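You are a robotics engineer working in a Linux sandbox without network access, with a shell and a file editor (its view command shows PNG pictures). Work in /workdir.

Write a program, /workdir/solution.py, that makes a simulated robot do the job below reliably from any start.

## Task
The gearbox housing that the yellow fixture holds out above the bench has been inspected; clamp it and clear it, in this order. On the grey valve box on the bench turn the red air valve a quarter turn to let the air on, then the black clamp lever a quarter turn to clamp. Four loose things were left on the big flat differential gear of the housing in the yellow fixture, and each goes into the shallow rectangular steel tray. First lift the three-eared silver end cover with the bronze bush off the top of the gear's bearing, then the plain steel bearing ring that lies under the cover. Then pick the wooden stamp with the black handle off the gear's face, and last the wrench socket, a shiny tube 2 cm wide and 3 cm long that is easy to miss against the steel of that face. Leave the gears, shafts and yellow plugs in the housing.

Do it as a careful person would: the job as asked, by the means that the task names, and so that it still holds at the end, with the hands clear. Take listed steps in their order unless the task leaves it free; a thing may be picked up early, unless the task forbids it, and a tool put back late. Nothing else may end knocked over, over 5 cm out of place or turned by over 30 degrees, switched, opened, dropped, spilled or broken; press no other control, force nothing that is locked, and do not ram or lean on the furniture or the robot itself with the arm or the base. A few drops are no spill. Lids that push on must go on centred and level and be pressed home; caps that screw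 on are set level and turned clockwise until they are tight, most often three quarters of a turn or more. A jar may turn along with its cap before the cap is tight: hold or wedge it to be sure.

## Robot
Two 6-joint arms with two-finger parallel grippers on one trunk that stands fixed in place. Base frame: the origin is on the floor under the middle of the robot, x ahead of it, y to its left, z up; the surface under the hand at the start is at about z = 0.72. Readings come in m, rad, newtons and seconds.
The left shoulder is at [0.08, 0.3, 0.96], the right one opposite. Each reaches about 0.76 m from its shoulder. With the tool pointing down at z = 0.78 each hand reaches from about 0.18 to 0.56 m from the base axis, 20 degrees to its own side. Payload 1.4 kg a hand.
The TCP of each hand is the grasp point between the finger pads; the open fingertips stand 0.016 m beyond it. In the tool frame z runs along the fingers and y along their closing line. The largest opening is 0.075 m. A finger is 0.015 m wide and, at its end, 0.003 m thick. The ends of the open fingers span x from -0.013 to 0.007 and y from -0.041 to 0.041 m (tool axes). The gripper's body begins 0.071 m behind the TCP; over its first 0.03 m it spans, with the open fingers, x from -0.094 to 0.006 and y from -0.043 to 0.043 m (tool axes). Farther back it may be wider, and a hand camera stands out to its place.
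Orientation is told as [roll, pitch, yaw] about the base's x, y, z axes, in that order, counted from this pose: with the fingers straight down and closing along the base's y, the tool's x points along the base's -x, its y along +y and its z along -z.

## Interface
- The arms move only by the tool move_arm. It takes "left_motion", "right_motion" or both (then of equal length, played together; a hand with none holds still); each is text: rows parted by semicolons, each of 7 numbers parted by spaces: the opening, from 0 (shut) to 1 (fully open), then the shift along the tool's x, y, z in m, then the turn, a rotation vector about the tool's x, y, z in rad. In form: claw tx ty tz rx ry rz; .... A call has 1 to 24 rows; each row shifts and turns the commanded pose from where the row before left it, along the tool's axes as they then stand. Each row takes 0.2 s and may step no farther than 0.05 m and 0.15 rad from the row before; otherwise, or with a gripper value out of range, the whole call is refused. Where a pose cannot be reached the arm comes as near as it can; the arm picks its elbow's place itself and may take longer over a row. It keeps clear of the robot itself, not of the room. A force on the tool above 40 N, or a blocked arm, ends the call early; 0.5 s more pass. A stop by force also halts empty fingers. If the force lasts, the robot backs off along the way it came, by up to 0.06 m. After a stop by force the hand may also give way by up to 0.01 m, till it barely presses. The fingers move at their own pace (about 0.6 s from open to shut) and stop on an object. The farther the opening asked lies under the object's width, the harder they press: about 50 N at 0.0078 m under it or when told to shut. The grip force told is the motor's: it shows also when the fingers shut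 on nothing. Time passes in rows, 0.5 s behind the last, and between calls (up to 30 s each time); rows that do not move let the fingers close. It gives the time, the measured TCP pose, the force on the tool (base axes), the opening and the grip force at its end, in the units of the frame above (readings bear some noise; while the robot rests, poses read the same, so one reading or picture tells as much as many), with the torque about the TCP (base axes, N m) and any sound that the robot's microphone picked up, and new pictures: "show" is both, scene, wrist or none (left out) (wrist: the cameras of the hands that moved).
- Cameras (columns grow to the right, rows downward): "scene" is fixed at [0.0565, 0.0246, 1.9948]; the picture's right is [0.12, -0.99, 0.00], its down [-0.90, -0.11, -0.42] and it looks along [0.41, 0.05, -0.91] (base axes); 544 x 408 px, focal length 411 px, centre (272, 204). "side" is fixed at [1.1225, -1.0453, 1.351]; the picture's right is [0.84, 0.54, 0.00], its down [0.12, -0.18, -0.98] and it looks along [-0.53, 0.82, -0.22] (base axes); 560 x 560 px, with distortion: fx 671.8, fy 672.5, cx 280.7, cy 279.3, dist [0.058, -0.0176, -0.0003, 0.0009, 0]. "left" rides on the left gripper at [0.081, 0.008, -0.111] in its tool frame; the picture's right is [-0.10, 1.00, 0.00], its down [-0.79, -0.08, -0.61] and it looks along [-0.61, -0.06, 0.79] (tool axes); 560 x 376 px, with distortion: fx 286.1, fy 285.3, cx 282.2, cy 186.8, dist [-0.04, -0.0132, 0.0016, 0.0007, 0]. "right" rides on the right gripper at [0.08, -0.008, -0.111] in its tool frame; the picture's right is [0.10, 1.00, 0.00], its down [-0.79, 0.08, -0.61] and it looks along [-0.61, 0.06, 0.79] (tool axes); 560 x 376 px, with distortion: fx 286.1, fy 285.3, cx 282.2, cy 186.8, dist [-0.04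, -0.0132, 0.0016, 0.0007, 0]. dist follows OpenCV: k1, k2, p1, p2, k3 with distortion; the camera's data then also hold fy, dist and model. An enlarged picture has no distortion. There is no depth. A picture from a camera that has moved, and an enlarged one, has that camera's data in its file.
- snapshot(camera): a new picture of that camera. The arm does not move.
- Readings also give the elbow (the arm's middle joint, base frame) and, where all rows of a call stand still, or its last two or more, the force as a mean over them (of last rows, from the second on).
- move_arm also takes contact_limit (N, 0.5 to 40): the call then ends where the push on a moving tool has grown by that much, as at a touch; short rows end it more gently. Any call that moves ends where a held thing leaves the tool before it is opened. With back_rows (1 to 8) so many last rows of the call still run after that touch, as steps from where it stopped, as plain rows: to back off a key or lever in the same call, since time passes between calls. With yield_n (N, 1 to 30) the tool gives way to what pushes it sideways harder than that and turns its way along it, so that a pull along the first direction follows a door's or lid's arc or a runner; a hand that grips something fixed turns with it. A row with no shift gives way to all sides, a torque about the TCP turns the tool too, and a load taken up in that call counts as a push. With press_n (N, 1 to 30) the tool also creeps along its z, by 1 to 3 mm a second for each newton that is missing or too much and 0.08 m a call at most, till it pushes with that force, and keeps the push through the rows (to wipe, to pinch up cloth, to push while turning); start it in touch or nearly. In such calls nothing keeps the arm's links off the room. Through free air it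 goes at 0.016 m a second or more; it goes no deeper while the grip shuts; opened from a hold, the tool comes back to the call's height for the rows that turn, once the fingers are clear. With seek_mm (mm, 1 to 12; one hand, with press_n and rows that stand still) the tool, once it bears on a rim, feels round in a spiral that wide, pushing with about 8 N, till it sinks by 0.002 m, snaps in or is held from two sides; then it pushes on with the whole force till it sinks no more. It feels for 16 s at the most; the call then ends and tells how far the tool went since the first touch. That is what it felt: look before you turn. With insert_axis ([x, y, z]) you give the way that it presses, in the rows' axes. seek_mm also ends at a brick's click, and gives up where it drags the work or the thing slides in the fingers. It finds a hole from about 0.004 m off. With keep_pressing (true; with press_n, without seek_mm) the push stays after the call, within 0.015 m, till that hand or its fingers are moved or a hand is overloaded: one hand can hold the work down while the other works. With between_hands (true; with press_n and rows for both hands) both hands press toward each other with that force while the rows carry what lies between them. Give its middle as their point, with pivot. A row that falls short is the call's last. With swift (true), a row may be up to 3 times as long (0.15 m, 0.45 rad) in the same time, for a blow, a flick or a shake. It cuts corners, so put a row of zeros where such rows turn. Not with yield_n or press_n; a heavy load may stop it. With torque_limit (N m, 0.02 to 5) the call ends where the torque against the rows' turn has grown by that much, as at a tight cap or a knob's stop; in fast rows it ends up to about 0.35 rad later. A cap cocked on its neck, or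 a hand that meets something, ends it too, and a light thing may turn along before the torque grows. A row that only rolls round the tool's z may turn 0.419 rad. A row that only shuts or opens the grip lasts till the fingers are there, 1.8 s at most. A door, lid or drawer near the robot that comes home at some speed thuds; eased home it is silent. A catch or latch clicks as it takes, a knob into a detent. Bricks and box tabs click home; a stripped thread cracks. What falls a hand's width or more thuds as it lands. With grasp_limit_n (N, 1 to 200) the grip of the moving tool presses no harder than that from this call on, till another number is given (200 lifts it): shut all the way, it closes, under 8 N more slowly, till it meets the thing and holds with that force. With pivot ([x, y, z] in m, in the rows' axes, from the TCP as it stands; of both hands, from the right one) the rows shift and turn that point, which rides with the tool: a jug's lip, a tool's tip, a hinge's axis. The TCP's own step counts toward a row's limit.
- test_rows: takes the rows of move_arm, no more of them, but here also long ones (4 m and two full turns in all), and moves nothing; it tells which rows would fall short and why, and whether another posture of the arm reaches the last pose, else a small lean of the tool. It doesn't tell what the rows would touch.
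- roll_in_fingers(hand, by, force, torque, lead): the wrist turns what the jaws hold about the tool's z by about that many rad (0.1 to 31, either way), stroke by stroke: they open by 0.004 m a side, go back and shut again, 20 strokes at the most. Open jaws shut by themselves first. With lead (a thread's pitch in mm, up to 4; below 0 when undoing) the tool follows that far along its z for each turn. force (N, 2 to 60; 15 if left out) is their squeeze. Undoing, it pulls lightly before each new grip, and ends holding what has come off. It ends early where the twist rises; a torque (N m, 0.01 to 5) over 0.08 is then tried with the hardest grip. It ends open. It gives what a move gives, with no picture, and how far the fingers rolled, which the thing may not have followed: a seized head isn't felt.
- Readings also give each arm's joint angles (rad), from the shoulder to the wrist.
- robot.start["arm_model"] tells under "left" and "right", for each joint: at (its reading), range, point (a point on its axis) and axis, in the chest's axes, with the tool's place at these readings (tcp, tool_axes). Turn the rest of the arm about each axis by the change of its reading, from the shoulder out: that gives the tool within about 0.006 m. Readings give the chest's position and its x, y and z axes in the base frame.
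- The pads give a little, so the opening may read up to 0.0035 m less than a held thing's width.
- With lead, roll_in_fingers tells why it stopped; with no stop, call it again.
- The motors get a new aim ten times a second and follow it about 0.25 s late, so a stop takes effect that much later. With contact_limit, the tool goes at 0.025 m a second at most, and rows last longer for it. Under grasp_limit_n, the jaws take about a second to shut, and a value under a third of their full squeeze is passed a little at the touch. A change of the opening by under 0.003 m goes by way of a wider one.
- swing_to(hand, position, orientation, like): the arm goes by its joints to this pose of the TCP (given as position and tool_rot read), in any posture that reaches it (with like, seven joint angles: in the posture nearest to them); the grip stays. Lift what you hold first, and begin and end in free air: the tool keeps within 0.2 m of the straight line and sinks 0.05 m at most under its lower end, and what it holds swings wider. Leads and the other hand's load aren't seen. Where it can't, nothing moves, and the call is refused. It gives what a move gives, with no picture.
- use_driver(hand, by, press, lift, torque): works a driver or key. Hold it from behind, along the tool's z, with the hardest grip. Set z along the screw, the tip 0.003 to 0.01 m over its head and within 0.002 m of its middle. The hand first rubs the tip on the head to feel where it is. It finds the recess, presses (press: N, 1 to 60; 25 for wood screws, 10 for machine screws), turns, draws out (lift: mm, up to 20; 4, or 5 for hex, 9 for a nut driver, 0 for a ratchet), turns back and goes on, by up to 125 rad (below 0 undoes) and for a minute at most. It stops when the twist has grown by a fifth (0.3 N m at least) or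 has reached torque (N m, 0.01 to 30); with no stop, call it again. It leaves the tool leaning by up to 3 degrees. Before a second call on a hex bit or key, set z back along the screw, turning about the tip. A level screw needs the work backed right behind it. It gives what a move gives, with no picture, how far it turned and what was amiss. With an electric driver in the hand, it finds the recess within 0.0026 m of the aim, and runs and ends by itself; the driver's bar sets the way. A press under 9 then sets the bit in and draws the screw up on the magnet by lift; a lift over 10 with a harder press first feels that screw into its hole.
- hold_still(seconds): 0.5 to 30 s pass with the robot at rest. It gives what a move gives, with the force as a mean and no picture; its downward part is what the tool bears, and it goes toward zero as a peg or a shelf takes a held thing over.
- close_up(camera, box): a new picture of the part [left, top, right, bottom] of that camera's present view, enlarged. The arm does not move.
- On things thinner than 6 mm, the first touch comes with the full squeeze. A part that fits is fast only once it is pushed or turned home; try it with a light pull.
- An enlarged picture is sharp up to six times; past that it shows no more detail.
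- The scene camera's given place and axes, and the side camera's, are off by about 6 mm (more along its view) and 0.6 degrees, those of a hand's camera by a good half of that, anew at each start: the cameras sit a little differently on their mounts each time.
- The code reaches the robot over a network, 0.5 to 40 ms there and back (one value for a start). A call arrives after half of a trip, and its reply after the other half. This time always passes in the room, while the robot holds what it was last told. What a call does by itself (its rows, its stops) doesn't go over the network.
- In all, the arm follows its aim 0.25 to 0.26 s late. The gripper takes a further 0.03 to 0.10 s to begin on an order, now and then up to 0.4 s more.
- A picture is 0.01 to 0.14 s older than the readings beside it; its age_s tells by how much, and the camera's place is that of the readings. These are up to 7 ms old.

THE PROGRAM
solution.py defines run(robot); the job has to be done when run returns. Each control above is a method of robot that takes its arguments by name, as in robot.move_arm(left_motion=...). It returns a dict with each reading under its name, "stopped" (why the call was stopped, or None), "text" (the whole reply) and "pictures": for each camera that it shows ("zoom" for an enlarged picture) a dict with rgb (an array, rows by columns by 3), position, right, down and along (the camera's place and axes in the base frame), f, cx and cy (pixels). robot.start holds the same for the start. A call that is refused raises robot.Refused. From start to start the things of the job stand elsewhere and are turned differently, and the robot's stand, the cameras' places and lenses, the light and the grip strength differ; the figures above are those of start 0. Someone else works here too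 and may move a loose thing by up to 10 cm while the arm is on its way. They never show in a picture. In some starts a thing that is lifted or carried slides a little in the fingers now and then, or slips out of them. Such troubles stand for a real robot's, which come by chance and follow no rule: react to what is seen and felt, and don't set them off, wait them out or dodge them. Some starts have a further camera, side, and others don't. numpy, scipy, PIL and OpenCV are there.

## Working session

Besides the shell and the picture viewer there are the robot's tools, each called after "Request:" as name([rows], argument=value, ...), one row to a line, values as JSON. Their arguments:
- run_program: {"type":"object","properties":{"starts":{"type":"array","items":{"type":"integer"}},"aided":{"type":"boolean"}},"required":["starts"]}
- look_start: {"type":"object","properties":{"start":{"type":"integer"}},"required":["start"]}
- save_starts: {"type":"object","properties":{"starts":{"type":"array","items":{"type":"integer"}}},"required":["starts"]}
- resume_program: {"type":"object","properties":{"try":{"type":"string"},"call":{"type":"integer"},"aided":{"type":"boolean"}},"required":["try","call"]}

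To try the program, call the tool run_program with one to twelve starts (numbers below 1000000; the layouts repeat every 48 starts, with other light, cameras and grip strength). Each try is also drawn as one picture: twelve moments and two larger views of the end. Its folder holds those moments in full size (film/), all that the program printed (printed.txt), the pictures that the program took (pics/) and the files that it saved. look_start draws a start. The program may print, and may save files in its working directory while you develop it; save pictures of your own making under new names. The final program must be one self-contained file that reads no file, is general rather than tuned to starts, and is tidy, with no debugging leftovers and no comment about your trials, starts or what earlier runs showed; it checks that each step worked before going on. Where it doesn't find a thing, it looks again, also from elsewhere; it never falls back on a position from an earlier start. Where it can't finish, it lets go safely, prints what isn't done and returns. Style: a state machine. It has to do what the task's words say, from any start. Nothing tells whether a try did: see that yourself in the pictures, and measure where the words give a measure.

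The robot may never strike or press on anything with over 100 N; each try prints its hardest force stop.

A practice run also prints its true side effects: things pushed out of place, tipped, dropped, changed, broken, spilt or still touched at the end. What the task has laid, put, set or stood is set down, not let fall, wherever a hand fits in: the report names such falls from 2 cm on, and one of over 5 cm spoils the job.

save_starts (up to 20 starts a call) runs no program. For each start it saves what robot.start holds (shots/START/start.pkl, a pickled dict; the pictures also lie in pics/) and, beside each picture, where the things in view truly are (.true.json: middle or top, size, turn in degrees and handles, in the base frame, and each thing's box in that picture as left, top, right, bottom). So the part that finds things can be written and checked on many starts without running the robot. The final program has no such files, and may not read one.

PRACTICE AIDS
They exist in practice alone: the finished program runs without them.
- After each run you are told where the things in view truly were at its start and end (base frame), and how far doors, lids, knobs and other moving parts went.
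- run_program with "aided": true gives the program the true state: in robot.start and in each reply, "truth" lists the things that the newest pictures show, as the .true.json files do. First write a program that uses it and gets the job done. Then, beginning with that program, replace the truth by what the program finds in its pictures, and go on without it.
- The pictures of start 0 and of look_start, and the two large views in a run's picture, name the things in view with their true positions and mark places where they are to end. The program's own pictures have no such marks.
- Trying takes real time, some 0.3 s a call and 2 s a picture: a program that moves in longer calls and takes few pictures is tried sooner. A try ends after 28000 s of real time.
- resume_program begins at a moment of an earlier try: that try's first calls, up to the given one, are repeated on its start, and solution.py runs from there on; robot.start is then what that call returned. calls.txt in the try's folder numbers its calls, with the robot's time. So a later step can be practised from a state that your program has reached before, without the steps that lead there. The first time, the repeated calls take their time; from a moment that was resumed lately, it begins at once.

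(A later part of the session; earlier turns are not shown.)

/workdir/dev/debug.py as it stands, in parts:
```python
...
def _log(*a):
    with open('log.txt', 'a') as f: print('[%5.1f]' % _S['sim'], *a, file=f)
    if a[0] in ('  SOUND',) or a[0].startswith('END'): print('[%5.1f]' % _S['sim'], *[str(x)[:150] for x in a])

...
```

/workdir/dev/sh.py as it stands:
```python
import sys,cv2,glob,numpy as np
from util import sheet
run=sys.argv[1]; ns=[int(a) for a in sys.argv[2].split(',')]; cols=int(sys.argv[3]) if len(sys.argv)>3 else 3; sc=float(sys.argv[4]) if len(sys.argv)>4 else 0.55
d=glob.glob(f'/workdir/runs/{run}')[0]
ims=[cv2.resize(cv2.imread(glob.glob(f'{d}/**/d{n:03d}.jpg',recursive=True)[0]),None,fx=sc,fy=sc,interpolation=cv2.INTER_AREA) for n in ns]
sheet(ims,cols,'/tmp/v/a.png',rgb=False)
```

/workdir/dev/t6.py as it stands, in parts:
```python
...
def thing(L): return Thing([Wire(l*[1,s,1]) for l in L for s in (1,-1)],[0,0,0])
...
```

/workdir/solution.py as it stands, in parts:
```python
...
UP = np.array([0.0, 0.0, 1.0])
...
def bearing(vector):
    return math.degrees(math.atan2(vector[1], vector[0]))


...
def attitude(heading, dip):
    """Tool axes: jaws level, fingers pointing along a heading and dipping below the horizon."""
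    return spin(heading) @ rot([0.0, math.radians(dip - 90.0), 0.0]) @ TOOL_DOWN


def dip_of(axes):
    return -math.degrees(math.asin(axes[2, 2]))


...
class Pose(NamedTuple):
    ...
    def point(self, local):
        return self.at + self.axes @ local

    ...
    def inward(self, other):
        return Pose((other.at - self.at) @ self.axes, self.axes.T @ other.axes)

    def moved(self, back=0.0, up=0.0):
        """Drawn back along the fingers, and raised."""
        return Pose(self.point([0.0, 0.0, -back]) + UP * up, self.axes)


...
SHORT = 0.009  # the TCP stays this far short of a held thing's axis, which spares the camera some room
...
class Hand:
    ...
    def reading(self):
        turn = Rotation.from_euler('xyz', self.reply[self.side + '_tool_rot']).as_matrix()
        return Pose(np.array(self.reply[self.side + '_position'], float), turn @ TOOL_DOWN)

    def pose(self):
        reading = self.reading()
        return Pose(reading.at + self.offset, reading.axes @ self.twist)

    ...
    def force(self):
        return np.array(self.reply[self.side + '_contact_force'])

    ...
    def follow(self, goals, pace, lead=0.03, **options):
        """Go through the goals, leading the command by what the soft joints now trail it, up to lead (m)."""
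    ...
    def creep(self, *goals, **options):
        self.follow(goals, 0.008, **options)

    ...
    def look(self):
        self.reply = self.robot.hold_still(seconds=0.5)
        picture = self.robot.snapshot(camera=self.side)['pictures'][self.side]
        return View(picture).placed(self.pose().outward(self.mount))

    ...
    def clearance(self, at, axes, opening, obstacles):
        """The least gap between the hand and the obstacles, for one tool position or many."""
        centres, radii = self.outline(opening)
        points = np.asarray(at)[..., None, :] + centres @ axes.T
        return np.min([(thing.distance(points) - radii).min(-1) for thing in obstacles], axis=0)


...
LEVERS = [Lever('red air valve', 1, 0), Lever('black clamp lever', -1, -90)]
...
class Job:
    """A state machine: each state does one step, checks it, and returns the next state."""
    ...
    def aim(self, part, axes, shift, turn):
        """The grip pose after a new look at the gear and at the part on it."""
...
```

Request:
run_program(starts=[15,0], aided=true)

```text
start 15: the program ran to its end; ended at 326 s after 220 calls; force stops 0; side effects: none; picture: runs/020_start15/film.png
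truly, at the start (base frame, m): red air valve middle [0.63, -0.096, 0.794], turned to 0.0 degrees (shut 0.0, open 90.0); black clamp lever middle [0.646, -0.205, 0.794], turned to 90.0 degrees (shut 0.0, open 90.0); bearing end cover middle [0.68, 0.296, 1.227], turned -90.0 degrees; steel drip tray middle [0.373, 0.033, 0.732], turned 17.0 degrees; bearing outer ring middle [0.677, 0.299, 1.209], turned -90.0 degrees; inspection stamp middle [0.608, 0.258, 1.195], turned -59.0 degrees; socket middle [0.615, 0.34, 1.175], turned -90.0 degrees; taper roller bearing middle [0.61, 0.28, 0.735], turned -60.0 degrees; taper roller bearing middle [0.61, 0.36, 0.735], turned -90.0 degrees; taper roller bearing middle [0.61, 0.2, 0.735], turned -30.0 degrees; blue parts tray middle [0.66, 0.24, 0.729], turned -90.0 degrees; taper roller bearing middle [0.61, 0.12, 0.735], turned 0.0 degrees; bolts drawer middle [0.436, -0.52, 0.597], slid to 0.0 (shut 0.0, open 0.36); differential gear middle [0.677, 0.299, 1.111], turned -39.0 degrees; gauge power key middle [0.678, -0.58, 0.855], slid to -0.0 (shut 0.0, open 0.002); plugs drawer middle [0.436, -0.02, 0.597], slid to 0.0 (shut 0.0, open 0.36)
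truly, at the end (base frame, m): red air valve middle [0.646, -0.08, 0.794], turned to 90.0 degrees (shut 0.0, open 90.0); black clamp lever middle [0.63, -0.221, 0.794], turned to -0.0 degrees (shut 0.0, open 90.0); bearing end cover middle [0.403, 0.0, 0.734], turned -80.0 degrees; steel drip tray middle [0.373, 0.033, 0.732], turned 17.0 degrees; bearing outer ring middle [0.344, 0.072, 0.732], turned -129.0 degrees; inspection stamp middle [0.411, 0.103, 0.758], turned -102.0 degrees; socket middle [0.348, -0.039, 0.738], turned -102.0 degrees; taper roller bearing middle [0.61, 0.28, 0.735], turned -60.0 degrees; taper roller bearing middle [0.61, 0.36, 0.735], turned -90.0 degrees; taper roller bearing middle [0.61, 0.2, 0.735], turned -30.0 degrees; differential gear middle [0.677, 0.299, 1.111], turned -39.0 degrees; blue parts tray middle [0.66, 0.24, 0.729], turned -90.0 degrees; taper roller bearing middle [0.61, 0.12, 0.735], turned 0.0 degrees; bronze bush middle [0.403, 0.0, 0.745], slid to 0.0 (shut 0.0, open 0.011); short-pinion output shaft middle [0.732, 0.185, 1.082], turned -22.0 degrees; gearbox housing middle [0.756, 0.268, 1.061], turned -39.0 degrees
truly, parts that move: red air valve turns from 0 (shut) to 90 (open) degrees: 0 at the start, 0 to 90 on the way, 90 at the end; black clamp lever turns from 0 (shut) to 90 (open) degrees: 90 at the start, -0 to 90 on the way, -0 at the end; bolts drawer slides from 0 (shut) to 360 (open) mm: 0 at the start, 0 to 0 on the way, 0 at the end; gauge power key slides from 0 (shut) to 2 (open) mm: -0 at the start, -0 to -0 on the way, -0 at the end; plugs drawer slides from 0 (shut) to 360 (open) mm: 0 at the start, 0 to 0 on the way, 0 at the end; gauge plunger slides from 0 (shut) to 37 (open) mm: -0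 at the start, -0 to -0 on the way, -0 at the end; gauge lifting lever turns from 0 (shut) to 60 (open) degrees: -0 at the start, -0 to -0 on the way, -0 at the end; bronze bush slides from 0 (shut) to 11 (open) mm: 0 at the start, 0 to 0 on the way, 0 at the end
[326.0] END real 381

start 0: the program ran to its end; ended at 301 s after 191 calls; force stops 0; side effects: bearing cup on the floor; picture: runs/020_start0/film.png
truly, at the start (base frame, m): red air valve middle [0.58, -0.146, 0.794], turned to 0.0 degrees (shut 0.0, open 90.0); black clamp lever middle [0.596, -0.255, 0.794], turned to 90.0 degrees (shut 0.0, open 90.0); bearing end cover middle [0.63, 0.246, 1.227], turned -90.0 degrees; steel drip tray middle [0.365, -0.03, 0.732], turned -38.0 degrees; bearing outer ring middle [0.627, 0.249, 1.209], turned -90.0 degrees; inspection stamp middle [0.558, 0.208, 1.195], turned -59.0 degrees; socket middle [0.565, 0.29, 1.175], turned -90.0 degrees; taper roller bearing middle [0.56, 0.31, 0.735], turned -90.0 degrees; taper roller bearing middle [0.56, 0.23, 0.735], turned -60.0 degrees; taper roller bearing middle [0.56, 0.15, 0.735], turned -30.0 degrees; blue parts tray middle [0.61, 0.19, 0.729], turned -90.0 degrees; plugs drawer middle [0.386, -0.07, 0.597], slid to 0.0 (shut 0.0, open 0.36); taper roller bearing middle [0.56, 0.07, 0.735], turned 0.0 degrees; bolts drawer middle [0.386, -0.57, 0.597], slid to 0.0 (shut 0.0, open 0.36); differential gear middle [0.627, 0.249, 1.111], turned -39.0 degrees; gauge plunger middle [0.64, -0.63, 0.801], slid to -0.0 (shut 0.0, open 0.037)
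truly, at the end (base frame, m): red air valve middle [0.596, -0.13, 0.794], turned to 90.0 degrees (shut 0.0, open 90.0); black clamp lever middle [0.58, -0.271, 0.794], turned to -0.0 degrees (shut 0.0, open 90.0); bearing end cover middle [0.354, -0.075, 0.734], turned -118.0 degrees; steel drip tray middle [0.365, -0.031, 0.732], turned -37.0 degrees; bearing outer ring middle [0.188, -0.279, 0.008], turned -167.0 degrees; inspection stamp middle [0.558, 0.209, 1.195], turned -59.0 degrees; socket middle [0.57, 0.295, 1.175], turned -100.0 degrees; differential gear middle [0.627, 0.249, 1.111], turned -39.0 degrees; short-pinion output shaft middle [0.682, 0.135, 1.082], turned -22.0 degrees; wide-gear output shaft middle [0.758, 0.261, 1.079], turned -5.0 degrees; gearbox housing middle [0.706, 0.218, 1.061], turned -39.0 degrees; yellow dust plug middle [0.743, 0.053, 1.151], turned -66.0 degrees; input shaft middle [0.786, 0.173, 1.125], turned 12.0 degrees; yellow dust plug middle [0.857, 0.227, 1.151], turned -66.0 degrees; bolts drawer middle [0.386, -0.57, 0.597], slid to 0.0 (shut 0.0, open 0.36); yellow clamp jaw middle [0.904, 0.12, 1.191], slid to 0.0007 (shut -0.003, open 0.04)
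truly, parts that move: red air valve turns from 0 (shut) to 90 (open) degrees: 0 at the start, 0 to 90 on the way, 90 at the end; black clamp lever turns from 0 (shut) to 90 (open) degrees: 90 at the start, -0 to 90 on the way, -0 at the end; plugs drawer slides from 0 (shut) to 360 (open) mm: 0 at the start, 0 to 0 on the way, 0 at the end; bolts drawer slides from 0 (shut) to 360 (open) mm: 0 at the start, 0 to 0 on the way, 0 at the end; gauge plunger slides from 0 (shut) to 37 (open) mm: -0 at the start, -0 to -0 on the way, -0 at the end; gauge lifting lever turns from 0 (shut) to 60 (open) degrees: -0 at the start, -0 to -0 on the way, -0 at the end; bronze bush slides from 0 (shut) to 11 (open) mm: 0 at the start, 0 to 0 on the way, 0 at the end; yellow clamp jaw slides from -3 (shut) to 40 (open) mm: 0.7 at the start, 0.7 to 0.7 on the way, 0.7 at the end
Setback: the left arm stopped in row 9 (left hand): the held thing left the tool; the commanded pose is now the measured one.
Setback: the bearing ring is not where it was.
Setback: the bearing ring is not where it was.
Setback: the bearing ring is not where it was.
Setback: the bearing ring is not where it was.
Setback: the bearing ring is not where it was.
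Not done: the bearing ring.
Not done: the stamp.
Not done: the socket.
[301.2] END real 346
```

```bash
cd /workdir; grep -n "" runs/020_start0/log.txt | sed -n '/plan_grip.*121[0-9]\.[0-9]\]/,+32p' | head -34 | cut -c1-190; grep -n "left the tool" -B8 runs/020_start0/moves.txt | cut -c1-330
```

```text
145:[146.8]   plan_grip [ 636.3  260.9 1212.9] heading -44 dip 12 gap 9.8 local 
146:[158.0]   move [ 572.5  321.6 1251.6] dip 12 miss [ 1.8  1.  -1.9] lag [ 2.7  1.3 -3.7] w 74.6 elbow 0.672
147:[158.0]   register gear 32 (0.012, 4) e 0.33 offset [13.2  8.  -0.4] change [-4.4  5.7  0.8] twist [0.7 0.5 0.7]
148:[158.0]   seek bearing outer ring [33] at [642.1 254.7] yaw 0 moved [-0.5 -0.1] e 0.53 t 0.00
149:[162.0]   move [ 600.4  294.5 1231.3] dip 12 miss [ 2.6 -1.5 -3.2] lag [ 5.1 -0.6 -6.7] w 74.6 elbow 0.719
150:[162.0]   register gear 34 (0.008, 2.5) e 0.37 offset [13.9  8.3 -2.1] change [ 0.7  0.3 -1.7] twist [0.4 0.5 0.6]
151:[162.0]   seek bearing outer ring [35] at [644.3 251.1] yaw 0 moved [ 2.1 -3.6] e 0.43 t 0.00
152:[166.0]   move [ 618.   276.1 1221.7] dip 12 miss [-0.8 -0.4  3.3] lag [ 4.3 -1.1 -3.2] w 74.6 elbow 0.677
153:[166.0]   register gear 36 (0.004, 1) e 0.40 offset [13.9  6.2 -0.7] change [ 0.  -2.1  1.4] twist [0.5 0.4 0.9]
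154:[166.0]   seek bearing outer ring [37] at [641.4 253. ] yaw 0 moved [-2.8  1.9] e 0.51 t 0.00
155:[166.0] STATE take bearing ring real 195
156:[169.2]   move [ 622.3  271.2 1217.6] dip 12 miss [-1.3 -0.7 -0.3] lag [ 3.1 -1.8 -3.5] w 74.6 elbow 0.689
157:[170.5]   move [ 635.   259.1 1212.9] dip 12 miss [ 0.2  0.1 -1.3] lag [ 3.3 -1.7 -4.9] w 74.6 elbow 0.642
158:[172.4]   jaws 0.0 0.0673 F [-1.9  0.3  1.4]
159:[174.0]   move [ 632.5  261.7 1242.3] dip 12 miss [-2.2  1.9  9.6] lag [0.6 0.2 4.4] w 67.3 elbow 0.478
160:[175.2]   move [ 632.5  261.7 1242.3] dip 12 miss [-4.6 -0.7 12. ] lag [-4.  -0.5 16.5] w 67.3 elbow 0.511
161:[176.4]   move [ 632.5  261.7 1242.3] dip 12 miss [ 1.5  0.1 -2.9] lag [-2.6 -0.4 13.6] w 67.3 elbow 0.471
162:[178.7]   heard heard: thud, thud
163:[178.7]   STOP stopped in row 9 (left hand): the held thing left the tool; the commanded pose is now the measured one
164:[178.7] TROUBLE the left arm stopped in row 9 (left hand): the held thing left the tool; the commanded pose is now the measured one
165:[178.7] STATE recover bearing ring real 206
166:[178.7] STATE view_gear bearing ring real 206
167:[180.5]   heard heard: thud
168:[180.5]   move [ 413.9  271.6 1270. ] dip 30 miss [-6.5 -1.5  5.6] lag [-6.5 -1.5  5.6] w 74.9 elbow 0.925
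169:[180.5]     TRUTH bearing outer ring [ 188. -279.    8.] -167.0 [0.0, 0.016]
170:[180.5]     TRUTH socket [ 570.  295. 1175.] -100.0 [1.161, 1.189]
171:[180.5]   seek bearing outer ring [38] at [644.5 255.8] yaw 0 moved [3.  2.8] e 0.23 t 0.00
172:[180.5]   seek inspection stamp [39] at [572.1 213.3] yaw -60 moved [-71.  -38.7] e 0.54 t 0.36
173:[180.5]   seek inspection stamp [40] at [572.4 213.4] yaw -60 moved [0.3 0. ] e 0.55 t 0.37
174:[180.5]   register gear 41 (0.008, 2) e 0.30 offset [15.6  4.1 -1.3] change [ 1.7 -2.1 -0.7] twist [0.4 1.3 1.1]
175:[180.5]   seek socket [42, 43] at [582.  305.1] yaw 0 moved [-1.   6.1] e 0.15 t 0.00
176:[180.5] STATE approach bearing ring real 214
177:[180.5]   plan_grip [ 637.8  261.5 1213.2] heading -40 dip 14 gap 8.3 local 
193:[200.2]   plan_grip [ 636.9  260.1 1213.8] heading -32 dip 18 gap 6.1 local 
75-[162.0] left 6 cmd [ 589.7  287.5 1228.2] read-cmd [-5.1  0.6  6.7] [ 0.2 -0.8  0.1] F [-1.2  1.   1.6] w 74.6 [-0.22, 0.49, 0.0, 0.72, 0.7, 0.63, -0.28] []
76-[166.0] left 6 cmd [ 609.3  267.1 1217.3] read-cmd [-4.3  1.1  3.2] [ 0.3 -0.3  0.1] F [-3.9  0.  -2.8] w 74.6 [-0.17, 0.55, 0.0, 0.68, 0.68, 0.68, -0.26] []
77-[169.2] left 2 cmd [ 612.8  263.9 1215.1] read-cmd [-3.1  1.8  3.5] [ 0.4 -0.4 -0.1] F [-1.6 -0.3 -0.7] w 74.6 [-0.16, 0.56, 0.0, 0.69, 0.65, 0.68, -0.24] []
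78-[170.5] left 4 cmd [ 624.2  251.1 1210. ] read-cmd [-3.3  1.7  4.9] [ 0.4 -0.5  0.1] F [0.8 0.9 1.2] w 74.6 [-0.13, 0.6, 0.0, 0.64, 0.64, 0.72, -0.22] []
79-[172.4] left 3 cmd [ 624.2  251.1 1210. ] read-cmd [-2.8  1.7  5.2] [ 0.1 -0.3  0.1] F [-1.9  0.3  1.4] w 67.3 [-0.13, 0.61, 0.0, 0.63, 0.64, 0.72, -0.22] []
80-[174.0] left 5 cmd [ 621.4  253.8 1237.8] read-cmd [-0.6 -0.2 -4.4] [0.5 1.1 0.4] F [-6.6 -1.7 -5.1] w 67.3 [-0.13, 0.66, 0.0, 0.48, 0.7, 0.71, -0.18] []
81-[175.2] left 3 cmd [ 619.2  255.7 1247.5] read-cmd [  4.    0.5 -16.5] [-0.2  2.6  0.2] F [-6.7 -2.1 -6.8] w 67.3 [-0.14, 0.66, 0.0, 0.51, 0.66, 0.69, -0.16] []
82-[176.4] left 3 cmd [ 614.5  255.  1259.5] read-cmd [  2.6   0.4 -13.6] [-0.6  2.5  0.1] F [5.4 0.3 3. ] w 67.3 [-0.14, 0.65, 0.0, 0.47, 0.68, 0.69, -0.16] []
83:[178.7] left 12 cmd [ 488.3  304.7 1300.1] read-cmd [0. 0. 0.] [0. 0. 0.] F [-0.7 -2.  -3.4] w 0.0 [-0.26, 0.14, 0.0, 0.87, 0.86, 0.83, -0.21] ['heard: thud, thud', 'stopped in row 9 (left hand): the held thing left the tool; the commanded pose is now the measured one']
```

View /workdir/runs/020_start15/film.png

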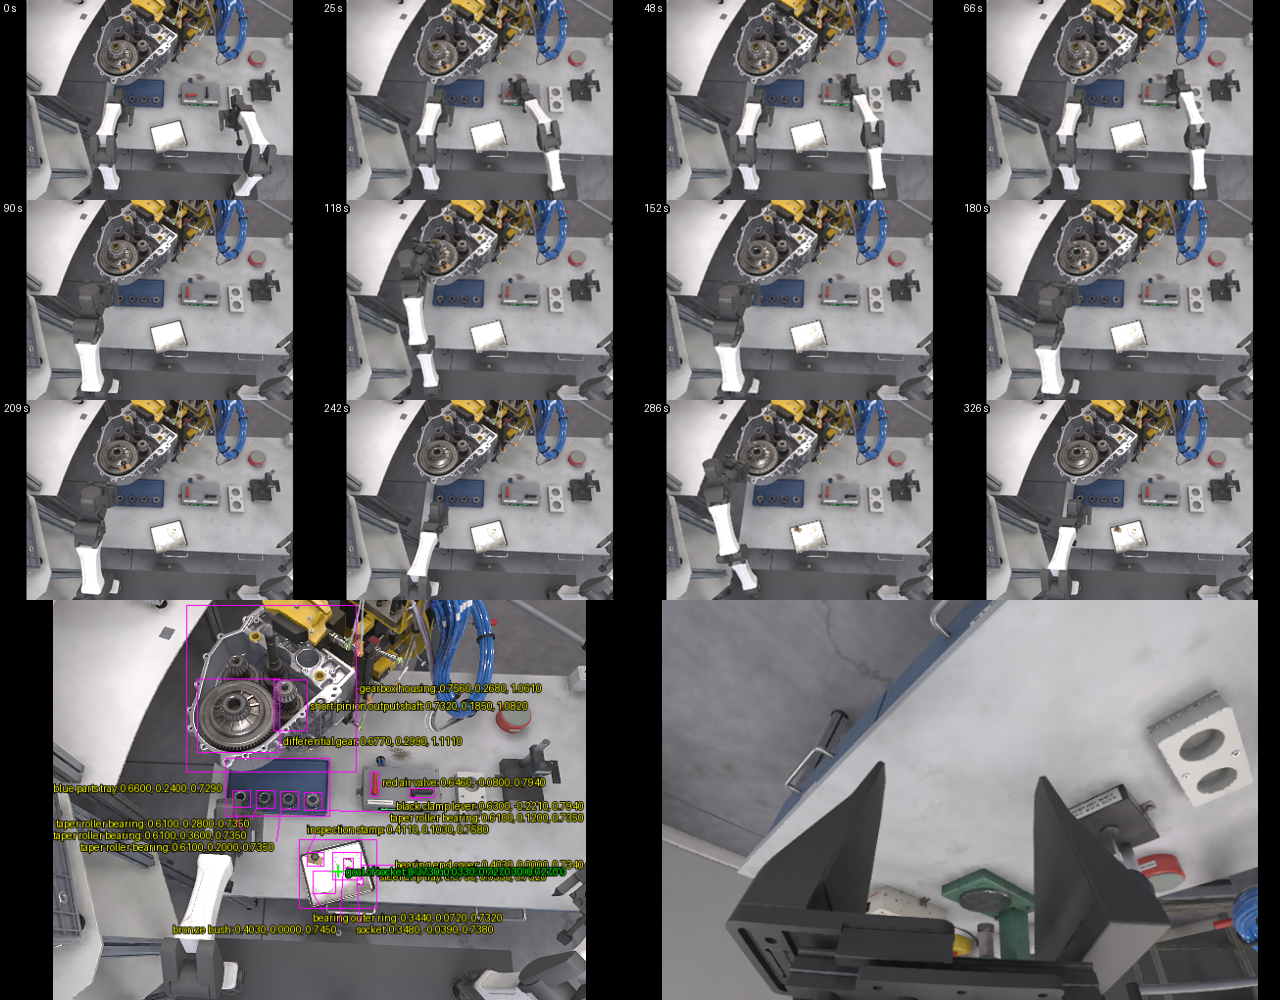

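```bash
cd /workdir; grep "" runs/020_start15/log.txt | sed -n '/STATE approach bearing/,$p' | cut -c1-165 | grep -v "register tray\|STATE"| head -90; cd dev; python sh.py 020_start0 33,35,36,37 2 0.6
```

```text
[152.1]   plan_grip [ 665.8  304.1 1212.9] heading -15 dip 12 gap -3.5 local 
[160.9]   move [ 580.7  326.6 1251.6] dip 12 miss [ 4.1 -0.7  1.3] lag [ 3.  -0.4 -2.1] w 75.1 elbow 1.016
[160.9]   register gear 32 (0.012, 4) e 0.41 offset [  3.5   4.  -15. ] change [-0.8  1.7  1.7] twist [ 0.7  3.1 -0.5]
[160.9]   seek bearing outer ring [33] at [677.1 300.8] yaw 0 moved [ 2.8 -1.1] e 0.61 t 0.00
[164.8]   move [ 621.3  315.5 1231.3] dip 12 miss [ 1.  -1.7  2.4] lag [ 4.  -2.2  0.3] w 75.1 elbow 0.948
[164.8]   register gear 34 (0.008, 2.5) e 0.34 offset [  5.2   5.8 -16.4] change [ 1.7  1.7 -1.3] twist [ 1.   3.4 -0.5]
[164.8]   seek bearing outer ring [35] at [679.7 301.8] yaw 0 moved [2.6 1.1] e 0.47 t 0.00
[168.4]   move [ 644.8  311.1 1221.7] dip 12 miss [-0.3  0.1 -2. ] lag [ 3.5 -2.2 -1.9] w 75.1 elbow 0.888
[168.4]     TRUTH inspection stamp [ 611.  254. 1198.] -61.0 [1.161, 1.235]
[168.4]   register gear 36 (0.004, 1) e 0.31 offset [  5.6   5.3 -17. ] change [ 0.4 -0.5 -0.6] twist [ 0.9  3.  -0.5]
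[168.4]   seek bearing outer ring [37] at [678.  300.3] yaw 0 moved [-1.8 -1.5] e 0.63 t 0.00
[171.7]   move [ 652.4  307.1 1217.6] dip 12 miss [-0.9 -0.3 -3.6] lag [ 2.7 -2.4 -5.7] w 75.1 elbow 0.794
[173.1]   move [ 669.4  302.6 1212.9] dip 12 miss [-0.2 -0.4 -1.1] lag [ 2.5 -2.9 -6.8] w 75.1 elbow 0.7
[174.4]   jaws 0.0 0.0659 F [5.1 1.3 5.4]
[176.0]   move [ 668.1  303.8 1241.9] dip 11 miss [ 0.2  0.  18.3] lag [ 0.4 -2.6 11.4] w 65.9 elbow 0.476
[177.4]   move [ 668.1  303.8 1241.9] dip 11 miss [-3.   0.6  6.3] lag [-2.6 -2.  17.7] w 65.9 elbow 0.459
[179.8]   move [ 444.1  300.8 1270. ] dip 30 miss [-0.4  2.  -8.1] lag [-3.  -0.1  9.6] w 66.0 elbow 0.658
[182.5]   move [414.1 300.7 950. ] dip 58 miss [ 7.  -0.4 -8.8] lag [ 4.  -0.4  0.8] w 66.0 elbow 2.072
[182.5]     TRUTH bearing outer ring [413. 289. 944.] -79.0 [0.91, 0.977]
[182.5]     TRUTH inspection stamp [ 609.  258. 1195.] -62.0 [1.161, 1.229]
[182.5]   seek steel drip tray [] at [365.4  36.7] yaw 16 moved [0.2 0. ] e 0.62 t 0.00
[185.4]   move [350.7  50.3 870. ] dip 62 miss [ 1.  -7.3  3.4] lag [ 5.  -7.7  4.3] w 66.0 elbow 2.068
[185.4]     TRUTH bearing outer ring [359.  56. 853.] -122.0 [0.817, 0.889]
[185.4]   plan_place [331.   83.6 739.8] heading -58 dip 40 gap 8.0 local [-19.9  54.6  19.8]
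[189.7]   move [331.   83.6 819.8] dip 40 miss [-3.6  4.9 -2.6] lag [ 1.5 -2.6  1.6] w 66.0 elbow 2.615
[189.7]     TRUTH bearing outer ring [345.  68. 807.] -135.0 [0.782, 0.832]
[192.9]   move [331.   83.6 799.8] dip 40 miss [ 0.7  0.5 -0.1] lag [ 2.3 -2.2  1.6] w 66.0 elbow 2.662
[194.1]   move [331.   83.6 784.2] dip 40 miss [ 0.2 -1.6  1. ] lag [ 2.4 -3.8  2.7] w 66.0 elbow 2.674
[195.6]   move [331.   83.6 756.2] dip 40 miss [ 0.9 -0.3 -0.5] lag [ 3.3 -4.1  2.2] w 66.0 elbow 2.677
[197.0]   move [331.   83.6 739.8] dip 40 miss [ 0.2 -0.4 -4.5] lag [ 0.2 -0.4 -4.5] w 65.6 elbow 2.67
[198.3]   jaws 1.0 0.075 F [-0.9 -0.1  2.5]
[200.3]   move [326.9  90.  781.2] dip 40 miss [-2.5  0.3  0.5] lag [-2.5  0.3  0.5] w 75.0 elbow 2.69
[202.4]   move [350.7  50.3 870. ] dip 62 miss [ 4.8 -3.2 -1.5] lag [ 2.3 -2.9 -0.9] w 75.0 elbow 2.075
[202.4]     TRUTH bearing outer ring [344.  72. 732.] -129.0 [0.724, 0.74]
[202.4]   seek bearing outer ring [41] at [337.2  75.8] yaw -43 moved [ 2.5 -1.9] e 1.11 t 0.00
[208.9]   move [ 444.1  300.8 1270. ] dip 30 miss [-1.7  2.2  1.8] lag [ 0.5 -0.6  0.8] w 49.8 elbow 0.717
[208.9]   seek inspection stamp [42] at [606.1 262.2] yaw -63 moved [-68.  -39.1] e 0.57 t 0.38
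[208.9]   seek inspection stamp [43] at [606.1 262.2] yaw -63 moved [-0. -0.] e 0.56 t 0.38
[208.9]   register gear 44 (0.008, 2) e 0.34 offset [  4.5   5.7 -15.5] change [-1.2  0.4  1.5] twist [-0.   3.1  1. ]
[208.9]   seek socket [45, 46] at [609.4 345.7] yaw 0 moved [0.2 5.4] e 0.19 t 0.00
[208.9]   plan_grip [ 597.9  262.7 1216.7] heading -4 dip 24 gap 32.4 local 
[218.3]   move [ 515.9  268.6 1273.3] dip 24 miss [ 0.5 -2.3 -2.6] lag [ 1.  -3.1 -2. ] w 49.8 elbow 0.546
[218.3]   register gear 47 (0.012, 4) e 0.29 offset [  0.9   8.  -12.8] change [-3.6  2.2  2.7] twist [-0.2  4.   0.1]
[218.3]   seek inspection stamp [48] at [604.1 262.6] yaw -61 moved [-2.   0.4] e 0.50 t 0.70
[222.2]   move [ 550.3  266.4 1245. ] dip 24 miss [-1.5  0.3  0.8] lag [-0.4 -2.7 -1.4] w 49.8 elbow 0.787
[222.2]   register gear 49 (0.008, 2.5) e 0.31 offset [ -0.4   7.4 -14.9] change [-1.2 -0.6 -2. ] twist [0.3 3.3 0.3]
[222.2]   seek inspection stamp [50] at [605.6 262.3] yaw -62 moved [ 1.5 -0.3] e 0.43 t 0.62
[226.0]   move [ 571.9  264.7 1231. ] dip 24 miss [4.1 2.  1.1] lag [ 3.9 -0.5 -0.3] w 49.8 elbow 0.77
[226.0]   register gear 51 (0.004, 1) e 0.33 offset [ -0.4   6.7 -14.7] change [ 0.  -0.7  0.2] twist [0.6 3.  0.3]
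[226.0]   seek inspection stamp [52] at [606.8 262. ] yaw -61 moved [ 1.2 -0.3] e 0.51 t 0.60
[229.4]   move [ 582.2  263.8 1225. ] dip 24 miss [-0.5  0.5 -0.6] lag [ 2.7 -0.  -1.5] w 49.8 elbow 0.712
[230.7]   move [ 598.6  262.6 1216.7] dip 24 miss [-2.8 -0.4 -2.3] lag [-0.1 -0.4 -3.9] w 49.8 elbow 0.604
[231.7]   move [ 598.6  262.6 1216.7] dip 24 miss [-2.1  0.   6.1] lag [-2.2 -0.4  2.2] w 49.8 elbow 0.62
[232.6]   move [ 598.6  262.6 1216.7] dip 24 miss [-2.  -1.   5.5] lag [-4.3 -1.4  7.6] w 49.8 elbow 0.62
[233.6]   move [ 598.6  262.6 1216.7] dip 24 miss [ 2.4 -0.9 -7.9] lag [-1.9 -2.3 -0.3] w 49.8 elbow 0.602
[234.9]   jaws 0.0 0.0228 F [-1.5  0.3  0.1]
[236.6]   move [ 592.8  262.9 1253.3] dip 23 miss [2.8 0.5 1.4] lag [ 0.7 -1.   1. ] w 22.8 elbow 0.49
[238.9]   move [ 444.1  300.8 1270. ] dip 30 miss [-3.4  1.3  3.1] lag [-2.7  0.3  4.1] w 22.7 elbow 0.702
[241.8]   move [414.1 300.7 950. ] dip 58 miss [ 3.1 -0.5 -6.5] lag [ 0.4 -0.2 -2.4] w 22.7 elbow 2.07
[241.8]     TRUTH inspection stamp [405. 285. 922.] -63.0 [0.88, 0.964]
[241.8]   seek steel drip tray [] at [365.5  36.4] yaw 16 moved [ 0.  -0.4] e 0.61 t 0.00
[244.7]   move [350.8  49.9 870. ] dip 62 miss [ 2.1 -4.7  2.9] lag [ 2.5 -4.9  0.5] w 22.7 elbow 2.061
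[244.7]     TRUTH inspection stamp [348.  56. 835.] -106.0 [0.794, 0.877]
[244.7]   plan_place [387.9 116.6 780.2] heading -43 dip 28 gap 24.3 local [43.9 70.8 60.2]
[249.4]   move [387.9 116.6 860.2] dip 28 miss [-3.4  4.4 -1.3] lag [-1.3  0.1 -1.3] w 22.7 elbow 2.66
[249.4]     TRUTH inspection stamp [404.  95. 822.] -102.0 [0.787, 0.858]
[252.5]   move [387.9 116.6 840.2] dip 28 miss [ 0.1 -1.   1.4] lag [-1.3 -1.   0.2] w 22.7 elbow 2.695
[254.1]   move [387.9 116.6 810.2] dip 28 miss [ 0.8 -0.3 -0.2] lag [-0.5 -1.3 -0.1] w 22.7 elbow 2.704
[255.6]   move [387.9 116.6 782.2] dip 28 miss [-3.6  2.1 -8. ] lag [-4.1  0.9 -8.1] w 22.7 elbow 2.693
[256.6]   move [387.9 116.6 780.2] dip 28 miss [ -4.5   1.5 -10.1] lag [ -4.5   1.5 -10.1] w 23.5 elbow 2.693
[258.4]   jaws 0.6666666666666667 0.0504 F [-1.   0.6  0.1]
[260.3]   move [381.4 122.6 819.9] dip 28 miss [-1.   0.9  3. ] lag [-1.   0.9  3. ] w 50.4 elbow 2.731
[262.8]   move [350.8  49.9 870. ] dip 62 miss [ 2.8 -2.5 -3.3] lag [ 1.8 -1.6 -0.3] w 50.4 elbow 2.044
[262.8]     TRUTH inspection stamp [411. 103. 758.] -102.0 [0.724, 0.792]
[262.8]   seek inspection stamp [56] at [425.   95.7] yaw -126 moved [ 31.2 -15.5] e 0.07 t 0.62
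[269.5]   move [ 444.1  300.8 1270. ] dip 30 miss [-3.1  1.5  0.5] lag [-1.6  0.3 -0.1] w 42.5 elbow 0.681
[269.5]   register gear 57 (0.008, 2) e 0.38 offset [ -2.    5.4 -12.3] change [-1.6 -1.2  2.4] twist [0.4 3.4 1. ]
[269.5]   seek socket [58, 59] at [609.7 345.5] yaw 0 moved [1.5 5.3] e 0.20 t 0.00
[269.5]   plan_grip [ 602.2  348.6 1184.9] heading -22 dip 26 gap 10.4 local 
[278.3]   move [ 527.2  379.  1244.4] dip 26 miss [-0.4 -0.9  2.2] lag [-1.9 -0.4  1.8] w 42.5 elbow 0.466
[278.3]   register gear 60 (0.012, 4) e 0.40 offset [  3.6   0.6 -13.8] change [ 5.6 -4.8 -1.5] twist [ 1.4  3.  -1.3]
[278.3]   seek socket [61] at [613.9 342.4] yaw 0 moved [ 4.2 -3.1] e 0.24 t 0.00
[281.9]   move [ 564.8  362.3 1214.9] dip 26 miss [0.9 0.  4. ] lag [ 1.  -0.2  0.2] w 42.5 elbow 0.588
[281.9]   register gear 62 (0.008, 2.5) e 0.38 offset [  2.6   2.9 -13.4] change [-1.   2.3  0.4] twist [ 1.3  3.3 -0.9]
[281.9]   seek socket [63] at [616.8 340.7] yaw 0 moved [ 2.9 -1.7] e 0.05 t 0.00
[285.5]   move [ 583.1  354.9 1200.2] dip 26 miss [-1.1 -0.4  1.3] lag [-0.1 -0.6  1.7] w 42.5 elbow 0.642
[285.5]   register gear 64 (0.004, 1) e 0.32 offset [  0.8   3.5 -13.9] change [-1.8  0.6 -0.5] twist [ 1.3  3.3 -1. ]
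[285.5]   seek socket [65] at [617.4 340.6] yaw 0 moved [ 3.5 -1.8] e 0.15 t 0.00
[288.7]   move [ 591.4  351.5 1193.8] dip 26 miss [ 3.8 -1.5 -0.5] lag [ 3.4 -1.4  1.1] w 42.5 elbow 0.641
[290.1]   move [ 606.4  345.4 1184.9] dip 26 miss [-2.5  1.3 -4. ] lag [ 0.9 -0.1 -2.9] w 42.5 elbow 0.593
```

View /tmp/v/a.png

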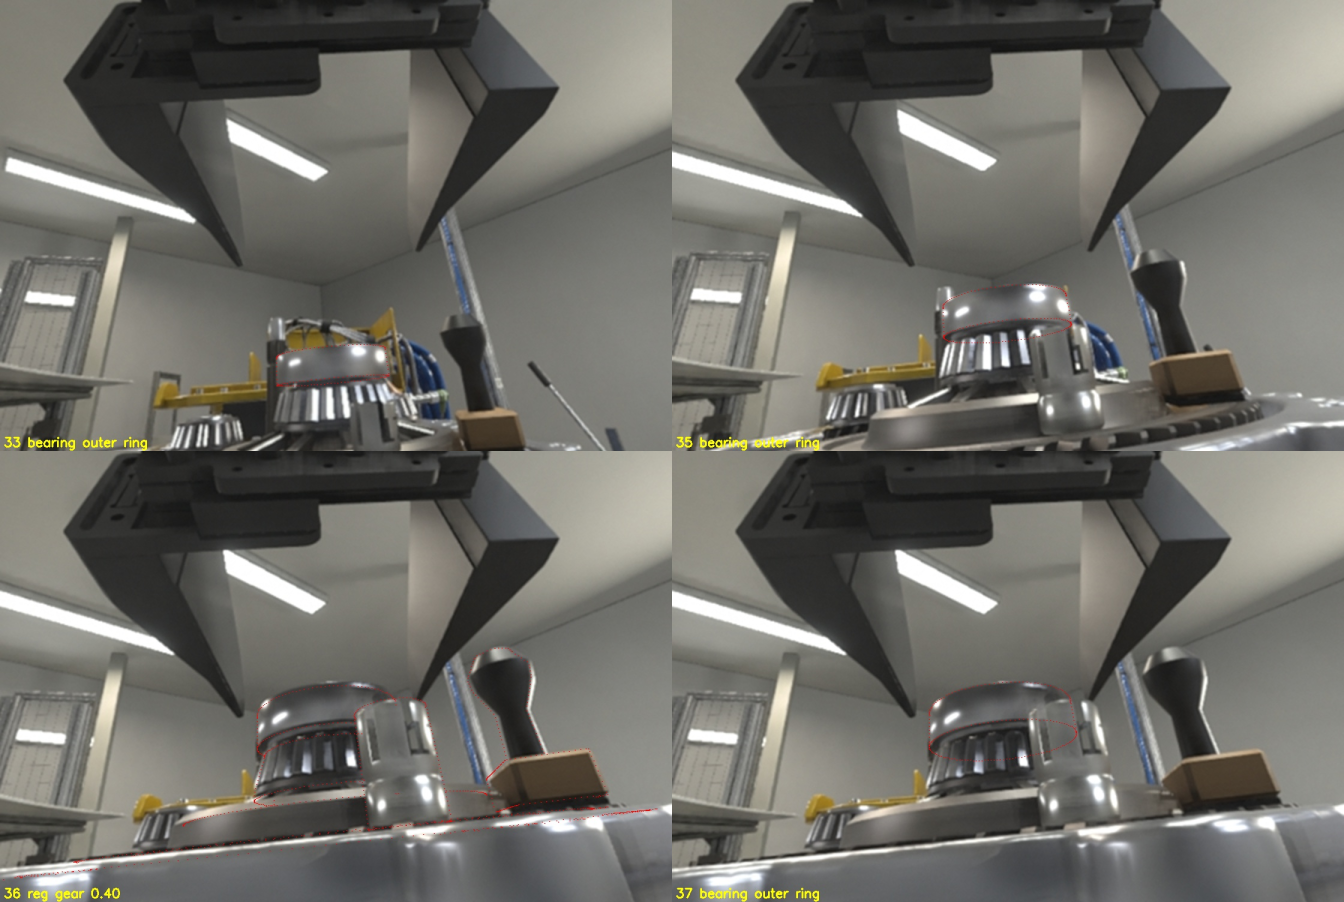

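```bash
cd /workdir; cat > dev/e5.py <<'E'

def _exp(self):
    hand, part = self.picker, self.ring
    for hd, dip, last in ((-42, 6, -0.016), (-36, 7, -0.016), (-30, 8, -0.004)):
        self.grip = Pose(part.thing.at + UP * part.hold, attitude(hd, dip)).moved(back=SHORT)
        for back, up, shift, turn in ((0.09, 0.02, 0.012, 4), (0.05, 0.008, 0.008, 2.5), (0.028, 0.003, 0.004, 1)):
            hand.follow([self.grip.moved(back, up)], back / 4)
            self.grip = self.aim(part, self.grip.axes, shift, turn)
        for back in np.arange(0.016, last - 1e-4, -0.004):
            hand.creep(self.grip.moved(back))
            p = hand.pose(); cam = p.point([0.081, 0.008, -0.115]) - self.gear.at
            _log('EXP', hd, 'back %.0f' % (back * 1000), 'at', self.grip.inward(p).at * 1000, 'dip %.1f' % dip_of(p.axes), 'lag', (hand.command.at - hand.reading().at) @ p.axes * 1000, 'cam r %.1f z %.1f b %.0f' % (1000 * np.hypot(*cam[:2]), 1000 * cam[2], bearing(cam)), 'gaps', np.array([1000 * hand.clearance(p.at, p.axes, 0.075, [t]) for t in (self.gear, self.stamp.thing)]), 'F', hand.force() @ p.axes)
        hand.look()
        hand.creep(self.grip.moved(0.04, 0.005), self.grip.moved(0.09, 0.02))
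_app = Job.approach
def approach(self): return _exp(self) if self.cover.done else _app(self)
Job.approach = approach
_sur = Job.survey
def survey(self):
    _sur(self); self.turned = list(LEVERS); return self.view_gear
Job.survey = survey
E
cat src/*.py dev/debug.py dev/e5.py > solution.py
```

```text
(no output)
```

Request:
run_program(starts=[4], aided=true)

```text
start 4: the program ran to its end; ended at 134 s after 95 calls; force stops 0; side effects: none; picture: runs/021_start4/film.png
truly, at the start (base frame, m): red air valve middle [0.63, -0.096, 0.794], turned to 0.0 degrees (shut 0.0, open 90.0); black clamp lever middle [0.646, -0.205, 0.794], turned to 90.0 degrees (shut 0.0, open 90.0); bearing end cover middle [0.68, 0.296, 1.227], turned -90.0 degrees; steel drip tray middle [0.426, -0.122, 0.732], turned -46.0 degrees; bearing outer ring middle [0.677, 0.299, 1.209], turned -90.0 degrees; inspection stamp middle [0.608, 0.258, 1.195], turned -59.0 degrees; socket middle [0.615, 0.34, 1.175], turned -90.0 degrees; taper roller bearing middle [0.61, 0.28, 0.735], turned -60.0 degrees; taper roller bearing middle [0.61, 0.36, 0.735], turned -90.0 degrees; taper roller bearing middle [0.61, 0.2, 0.735], turned -30.0 degrees; blue parts tray middle [0.66, 0.24, 0.729], turned -90.0 degrees; taper roller bearing middle [0.61, 0.12, 0.735], turned 0.0 degrees; differential gear middle [0.677, 0.299, 1.111], turned -39.0 degrees; gauge power key middle [0.678, -0.58, 0.855], slid to -0.0 (shut 0.0, open 0.002); short-pinion output shaft middle [0.732, 0.185, 1.082], turned -22.0 degrees; plugs drawer middle [0.436, -0.02, 0.597], slid to 0.0 (shut 0.0, open 0.36)
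truly, at the end (base frame, m): red air valve middle [0.63, -0.096, 0.794], turned to 0.0 degrees (shut 0.0, open 90.0); black clamp lever middle [0.646, -0.205, 0.794], turned to 90.0 degrees (shut 0.0, open 90.0); bearing end cover middle [0.409, -0.167, 0.734], turned -117.0 degrees; steel drip tray middle [0.426, -0.122, 0.732], turned -46.0 degrees; bearing outer ring middle [0.677, 0.298, 1.209], turned -89.0 degrees; inspection stamp middle [0.608, 0.258, 1.195], turned -59.0 degrees; socket middle [0.615, 0.34, 1.175], turned -90.0 degrees; bronze bush middle [0.409, -0.167, 0.745], slid to 0.0 (shut 0.0, open 0.011); differential gear middle [0.677, 0.299, 1.111], turned -39.0 degrees; short-pinion output shaft middle [0.732, 0.185, 1.082], turned -22.0 degrees; gauge power key middle [0.678, -0.58, 0.855], slid to -0.0 (shut 0.0, open 0.002); wide-gear output shaft middle [0.808, 0.311, 1.079], turned -5.0 degrees; yellow dust plug middle [0.793, 0.103, 1.151], turned -66.0 degrees; plugs drawer middle [0.436, -0.02, 0.597], slid to 0.0 (shut 0.0, open 0.36); gearbox housing middle [0.756, 0.268, 1.061], turned -39.0 degrees; gauge plunger middle [0.69, -0.58, 0.801], slid to -0.0 (shut 0.0, open 0.037)
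truly, parts that move: red air valve turns from 0 (shut) to 90 (open) degrees: 0 at the start, 0 to 0 on the way, 0 at the end; black clamp lever turns from 0 (shut) to 90 (open) degrees: 90 at the start, 90 to 90 on the way, 90 at the end; gauge power key slides from 0 (shut) to 2 (open) mm: -0 at the start, -0 to -0 on the way, -0 at the end; plugs drawer slides from 0 (shut) to 360 (open) mm: 0 at the start, 0 to 0 on the way, 0 at the end; bronze bush slides from 0 (shut) to 11 (open) mm: 0 at the start, 0 to 0 on the way, 0 at the end; gauge plunger slides from 0 (shut) to 37 (open) mm: -0 at the start, -0 to -0 on the way, -0 at the end; yellow clamp jaw slides from -3 (shut) to 40 (open) mm: 0.7 at the start, 0.7 to 0.7 on the way, 0.7 at the end; gauge lifting lever turns from 0 (shut) to 60 (open) degrees: -0 at the start, -0 to -0 on the way, -0 at the end
Setback: there is no room to take the end cover.
Setback: the end cover is not where it was.
Setback: the left hand does not recognise what is before it.
Setback: the left hand does not recognise what is before it.
Setback: the left hand does not recognise what is before it.
Setback: the left hand does not recognise what is before it.
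Setback: the left hand does not recognise what is before it.
Setback: the left hand does not recognise what is before it.
Not done: the bearing ring.
Not done: the stamp.
Not done: the socket.
[130.6] END real 164
```

```bash
cd /workdir; grep "EXP\|TRUTH insp\|TRUTH sock\|TRUTH bearing outer\|TROUBLE\|STOP" runs/021_start4/log.txt | cut -c1-200
```

```text
[  0.0]     TRUTH bearing outer ring [ 677.  299. 1209.] -90.0 [1.201, 1.217]
[  0.0]     TRUTH inspection stamp [ 608.  258. 1195.] -59.0 [1.161, 1.229]
[  0.0]     TRUTH socket [ 615.  340. 1175.] -90.0 [1.161, 1.189]
[ 10.3] TROUBLE there is no room to take the end cover
[ 10.3] TROUBLE there is no room to take the end cover
[ 26.7] TROUBLE the end cover is not where it was
[113.3] TROUBLE the left hand does not recognise what is before it
[117.3] TROUBLE the left hand does not recognise what is before it
[121.6] TROUBLE the left hand does not recognise what is before it
[126.1] TROUBLE the left hand does not recognise what is before it
[130.6] TROUBLE the left hand does not recognise what is before it
```

```bash
cd /workdir; cut -c1-170 runs/021_start4/log.txt | grep -v "move\|TRUTH" | sed -n 6,60p; grep -c . runs/021_start4/log.txt; grep "register gear" runs/021_start4/log.txt | cut -c1-60 | tail -3
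```

```text
[ 10.3] TROUBLE there is no room to take the end cover
[ 10.3] STATE recover end cover real 21
[ 10.3] STATE view_gear end cover real 21
[ 16.1]   register gear 11 (0.008, 2) e 0.32 offset [-6.6 -6.4 17.2] change [ 1.3 -2.4  1.7] twist [-1.  -4.4 -2.3]
[ 16.1] STATE approach end cover real 29
[ 16.1]   plan_grip [ 674.4  292.4 1234.1] heading -16 dip 4 gap 0.6 local 
[ 23.0]   register gear 12 (0.012, 4) e 0.34 offset [-13.2  -6.   21. ] change [-6.6  0.4  3.8] twist [-1.1 -3.  -0.2]
[ 26.7]   register gear 14 (0.008, 2.5) e 0.25 offset [-15.7  -3.5  16.9] change [-2.5  2.4 -4.1] twist [-1.4 -1.7  2.2]
[ 26.7] TROUBLE the end cover is not where it was
[ 26.7] STATE recover end cover real 38
[ 30.1]   jaws 0.9200000000000002 0.0688 F [-4.5 -0.7 -3.2]
[ 33.2] STATE view_gear end cover real 41
[ 35.2]   register gear 19 (0.008, 2) e 0.26 offset [-15.   -2.7  24.7] change [0.7 0.9 7.8] twist [-1.3 -2.9  0.4]
[ 35.2] STATE approach end cover real 49
[ 35.2]   plan_grip [ 674.4  292.4 1234.1] heading -16 dip 4 gap 0.6 local 
[ 42.4]   register gear 20 (0.012, 4) e 0.45 offset [-11.7  -6.2  20.3] change [ 3.3 -3.5 -4.4] twist [-0.2 -3.6  0.1]
[ 46.0]   register gear 22 (0.008, 2.5) e 0.39 offset [-11.2  -4.8  19.6] change [ 0.6  1.3 -0.7] twist [-0.1 -4.3 -0. ]
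[ 49.9]   register gear 24 (0.004, 1) e 0.26 offset [-12.9  -6.1  19.3] change [-1.7 -1.3 -0.4] twist [-0.1 -4.  -0.5]
[ 49.9] STATE take end cover real 64
[ 56.2]   jaws 0.0 0.0495 F [1.6 0.7 1.9]
[ 62.5] STATE carry end cover real 77
[ 68.9]   register tray 26 (0.035, 10) e 0.46 offset [  2.2 -14.   10.4] change [  2.2 -14.   10.4] twist [-0.5 -4.3 -2.4]
[ 68.9] STATE lay_down end cover real 87
[ 68.9]   plan_place [ 418.5 -160.2  745.8] heading -50 dip 36 gap 17.3 local [ 10.7 -39.4  25.8]
[ 73.3]   register tray 27 (0.012, 4) e 0.62 offset [ -0.4 -12.7  15.2] change [-2.7  1.4  4.8] twist [-0.4 -4.2 -2. ]
[ 82.0]   jaws 0.9200000000000002 0.0689 F [-2.2  3.2  2.7]
[ 86.1]   register tray 28 (0.012, 3) e 0.58 offset [  1.2 -16.4  10.5] change [ 1.6 -3.7 -4.7] twist [-0.5 -4.  -2. ]
[ 86.1] STATE view_gear bearing ring real 105
[ 93.2]   register gear 33 (0.008, 2) e 0.29 offset [-9.9 -2.9 21.1] change [3.  3.3 1.9] twist [-0.5 -3.5 -1.7]
[100.7]   register gear 36 (0.012, 4) e 0.37 offset [-22.7   4.8   8.2] change [-12.7   7.7 -12.9] twist [-2.2  0.7  1.3]
[104.8]   register gear 38 (0.008, 2.5) e 0.17 offset [-22.7   4.8   8.2] change [0. 0. 0.] twist [-2.2  0.7  1.3]
[104.8] STATE recover bearing ring real 124
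[107.8]   jaws 1.0 0.0747 F [5.7 2.5 3. ]
[110.8] STATE view_gear bearing ring real 127
[113.3]   register gear 42 (0.008, 2) e 0.09 offset [-22.7   4.8   8.2] change [0. 0. 0.] twist [-2.2  0.7  1.3]
[113.3] TROUBLE the left hand does not recognise what is before it
[113.3] STATE recover bearing ring real 134
[113.3] STATE view_gear bearing ring real 134
[117.3]   register gear 46 (0.008, 2) e 0.07 offset [-22.7   4.8   8.2] change [0. 0. 0.] twist [-2.2  0.7  1.3]
[117.3] TROUBLE the left hand does not recognise what is before it
[117.3] STATE recover bearing ring real 141
[117.3] STATE view_gear bearing ring real 141
[121.6]   register gear 50 (0.008, 2) e 0.06 offset [-22.7   4.8   8.2] change [0. 0. 0.] twist [-2.2  0.7  1.3]
[121.6] TROUBLE the left hand does not recognise what is before it
[121.6] STATE recover bearing ring real 149
[121.6] STATE view_gear bearing ring real 149
[126.1]   register gear 54 (0.008, 2) e 0.07 offset [-22.7   4.8   8.2] change [0. 0. 0.] twist [-2.2  0.7  1.3]
[126.1] TROUBLE the left hand does not recognise what is before it
[126.1] STATE recover bearing ring real 156
[126.1] STATE view_gear bearing ring real 156
[130.6]   register gear 58 (0.008, 2) e 0.09 offset [-22.7   4.8   8.2] change [0. 0. 0.] twist [-2.2  0.7  1.3]
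[130.6] TROUBLE the left hand does not recognise what is before it
[130.6] STATE recover bearing ring real 164
[130.6] END real 164
146
[121.6]   register gear 50 (0.008, 2) e 0.06 offset [-22.7  
[126.1]   register gear 54 (0.008, 2) e 0.07 offset [-22.7  
[130.6]   register gear 58 (0.008, 2) e 0.09 offset [-22.7  
```

```bash
cd /workdir/dev; python sh.py 021_start4 12,14,19,24,33,36 2 0.6
```

```text
(no output)
```

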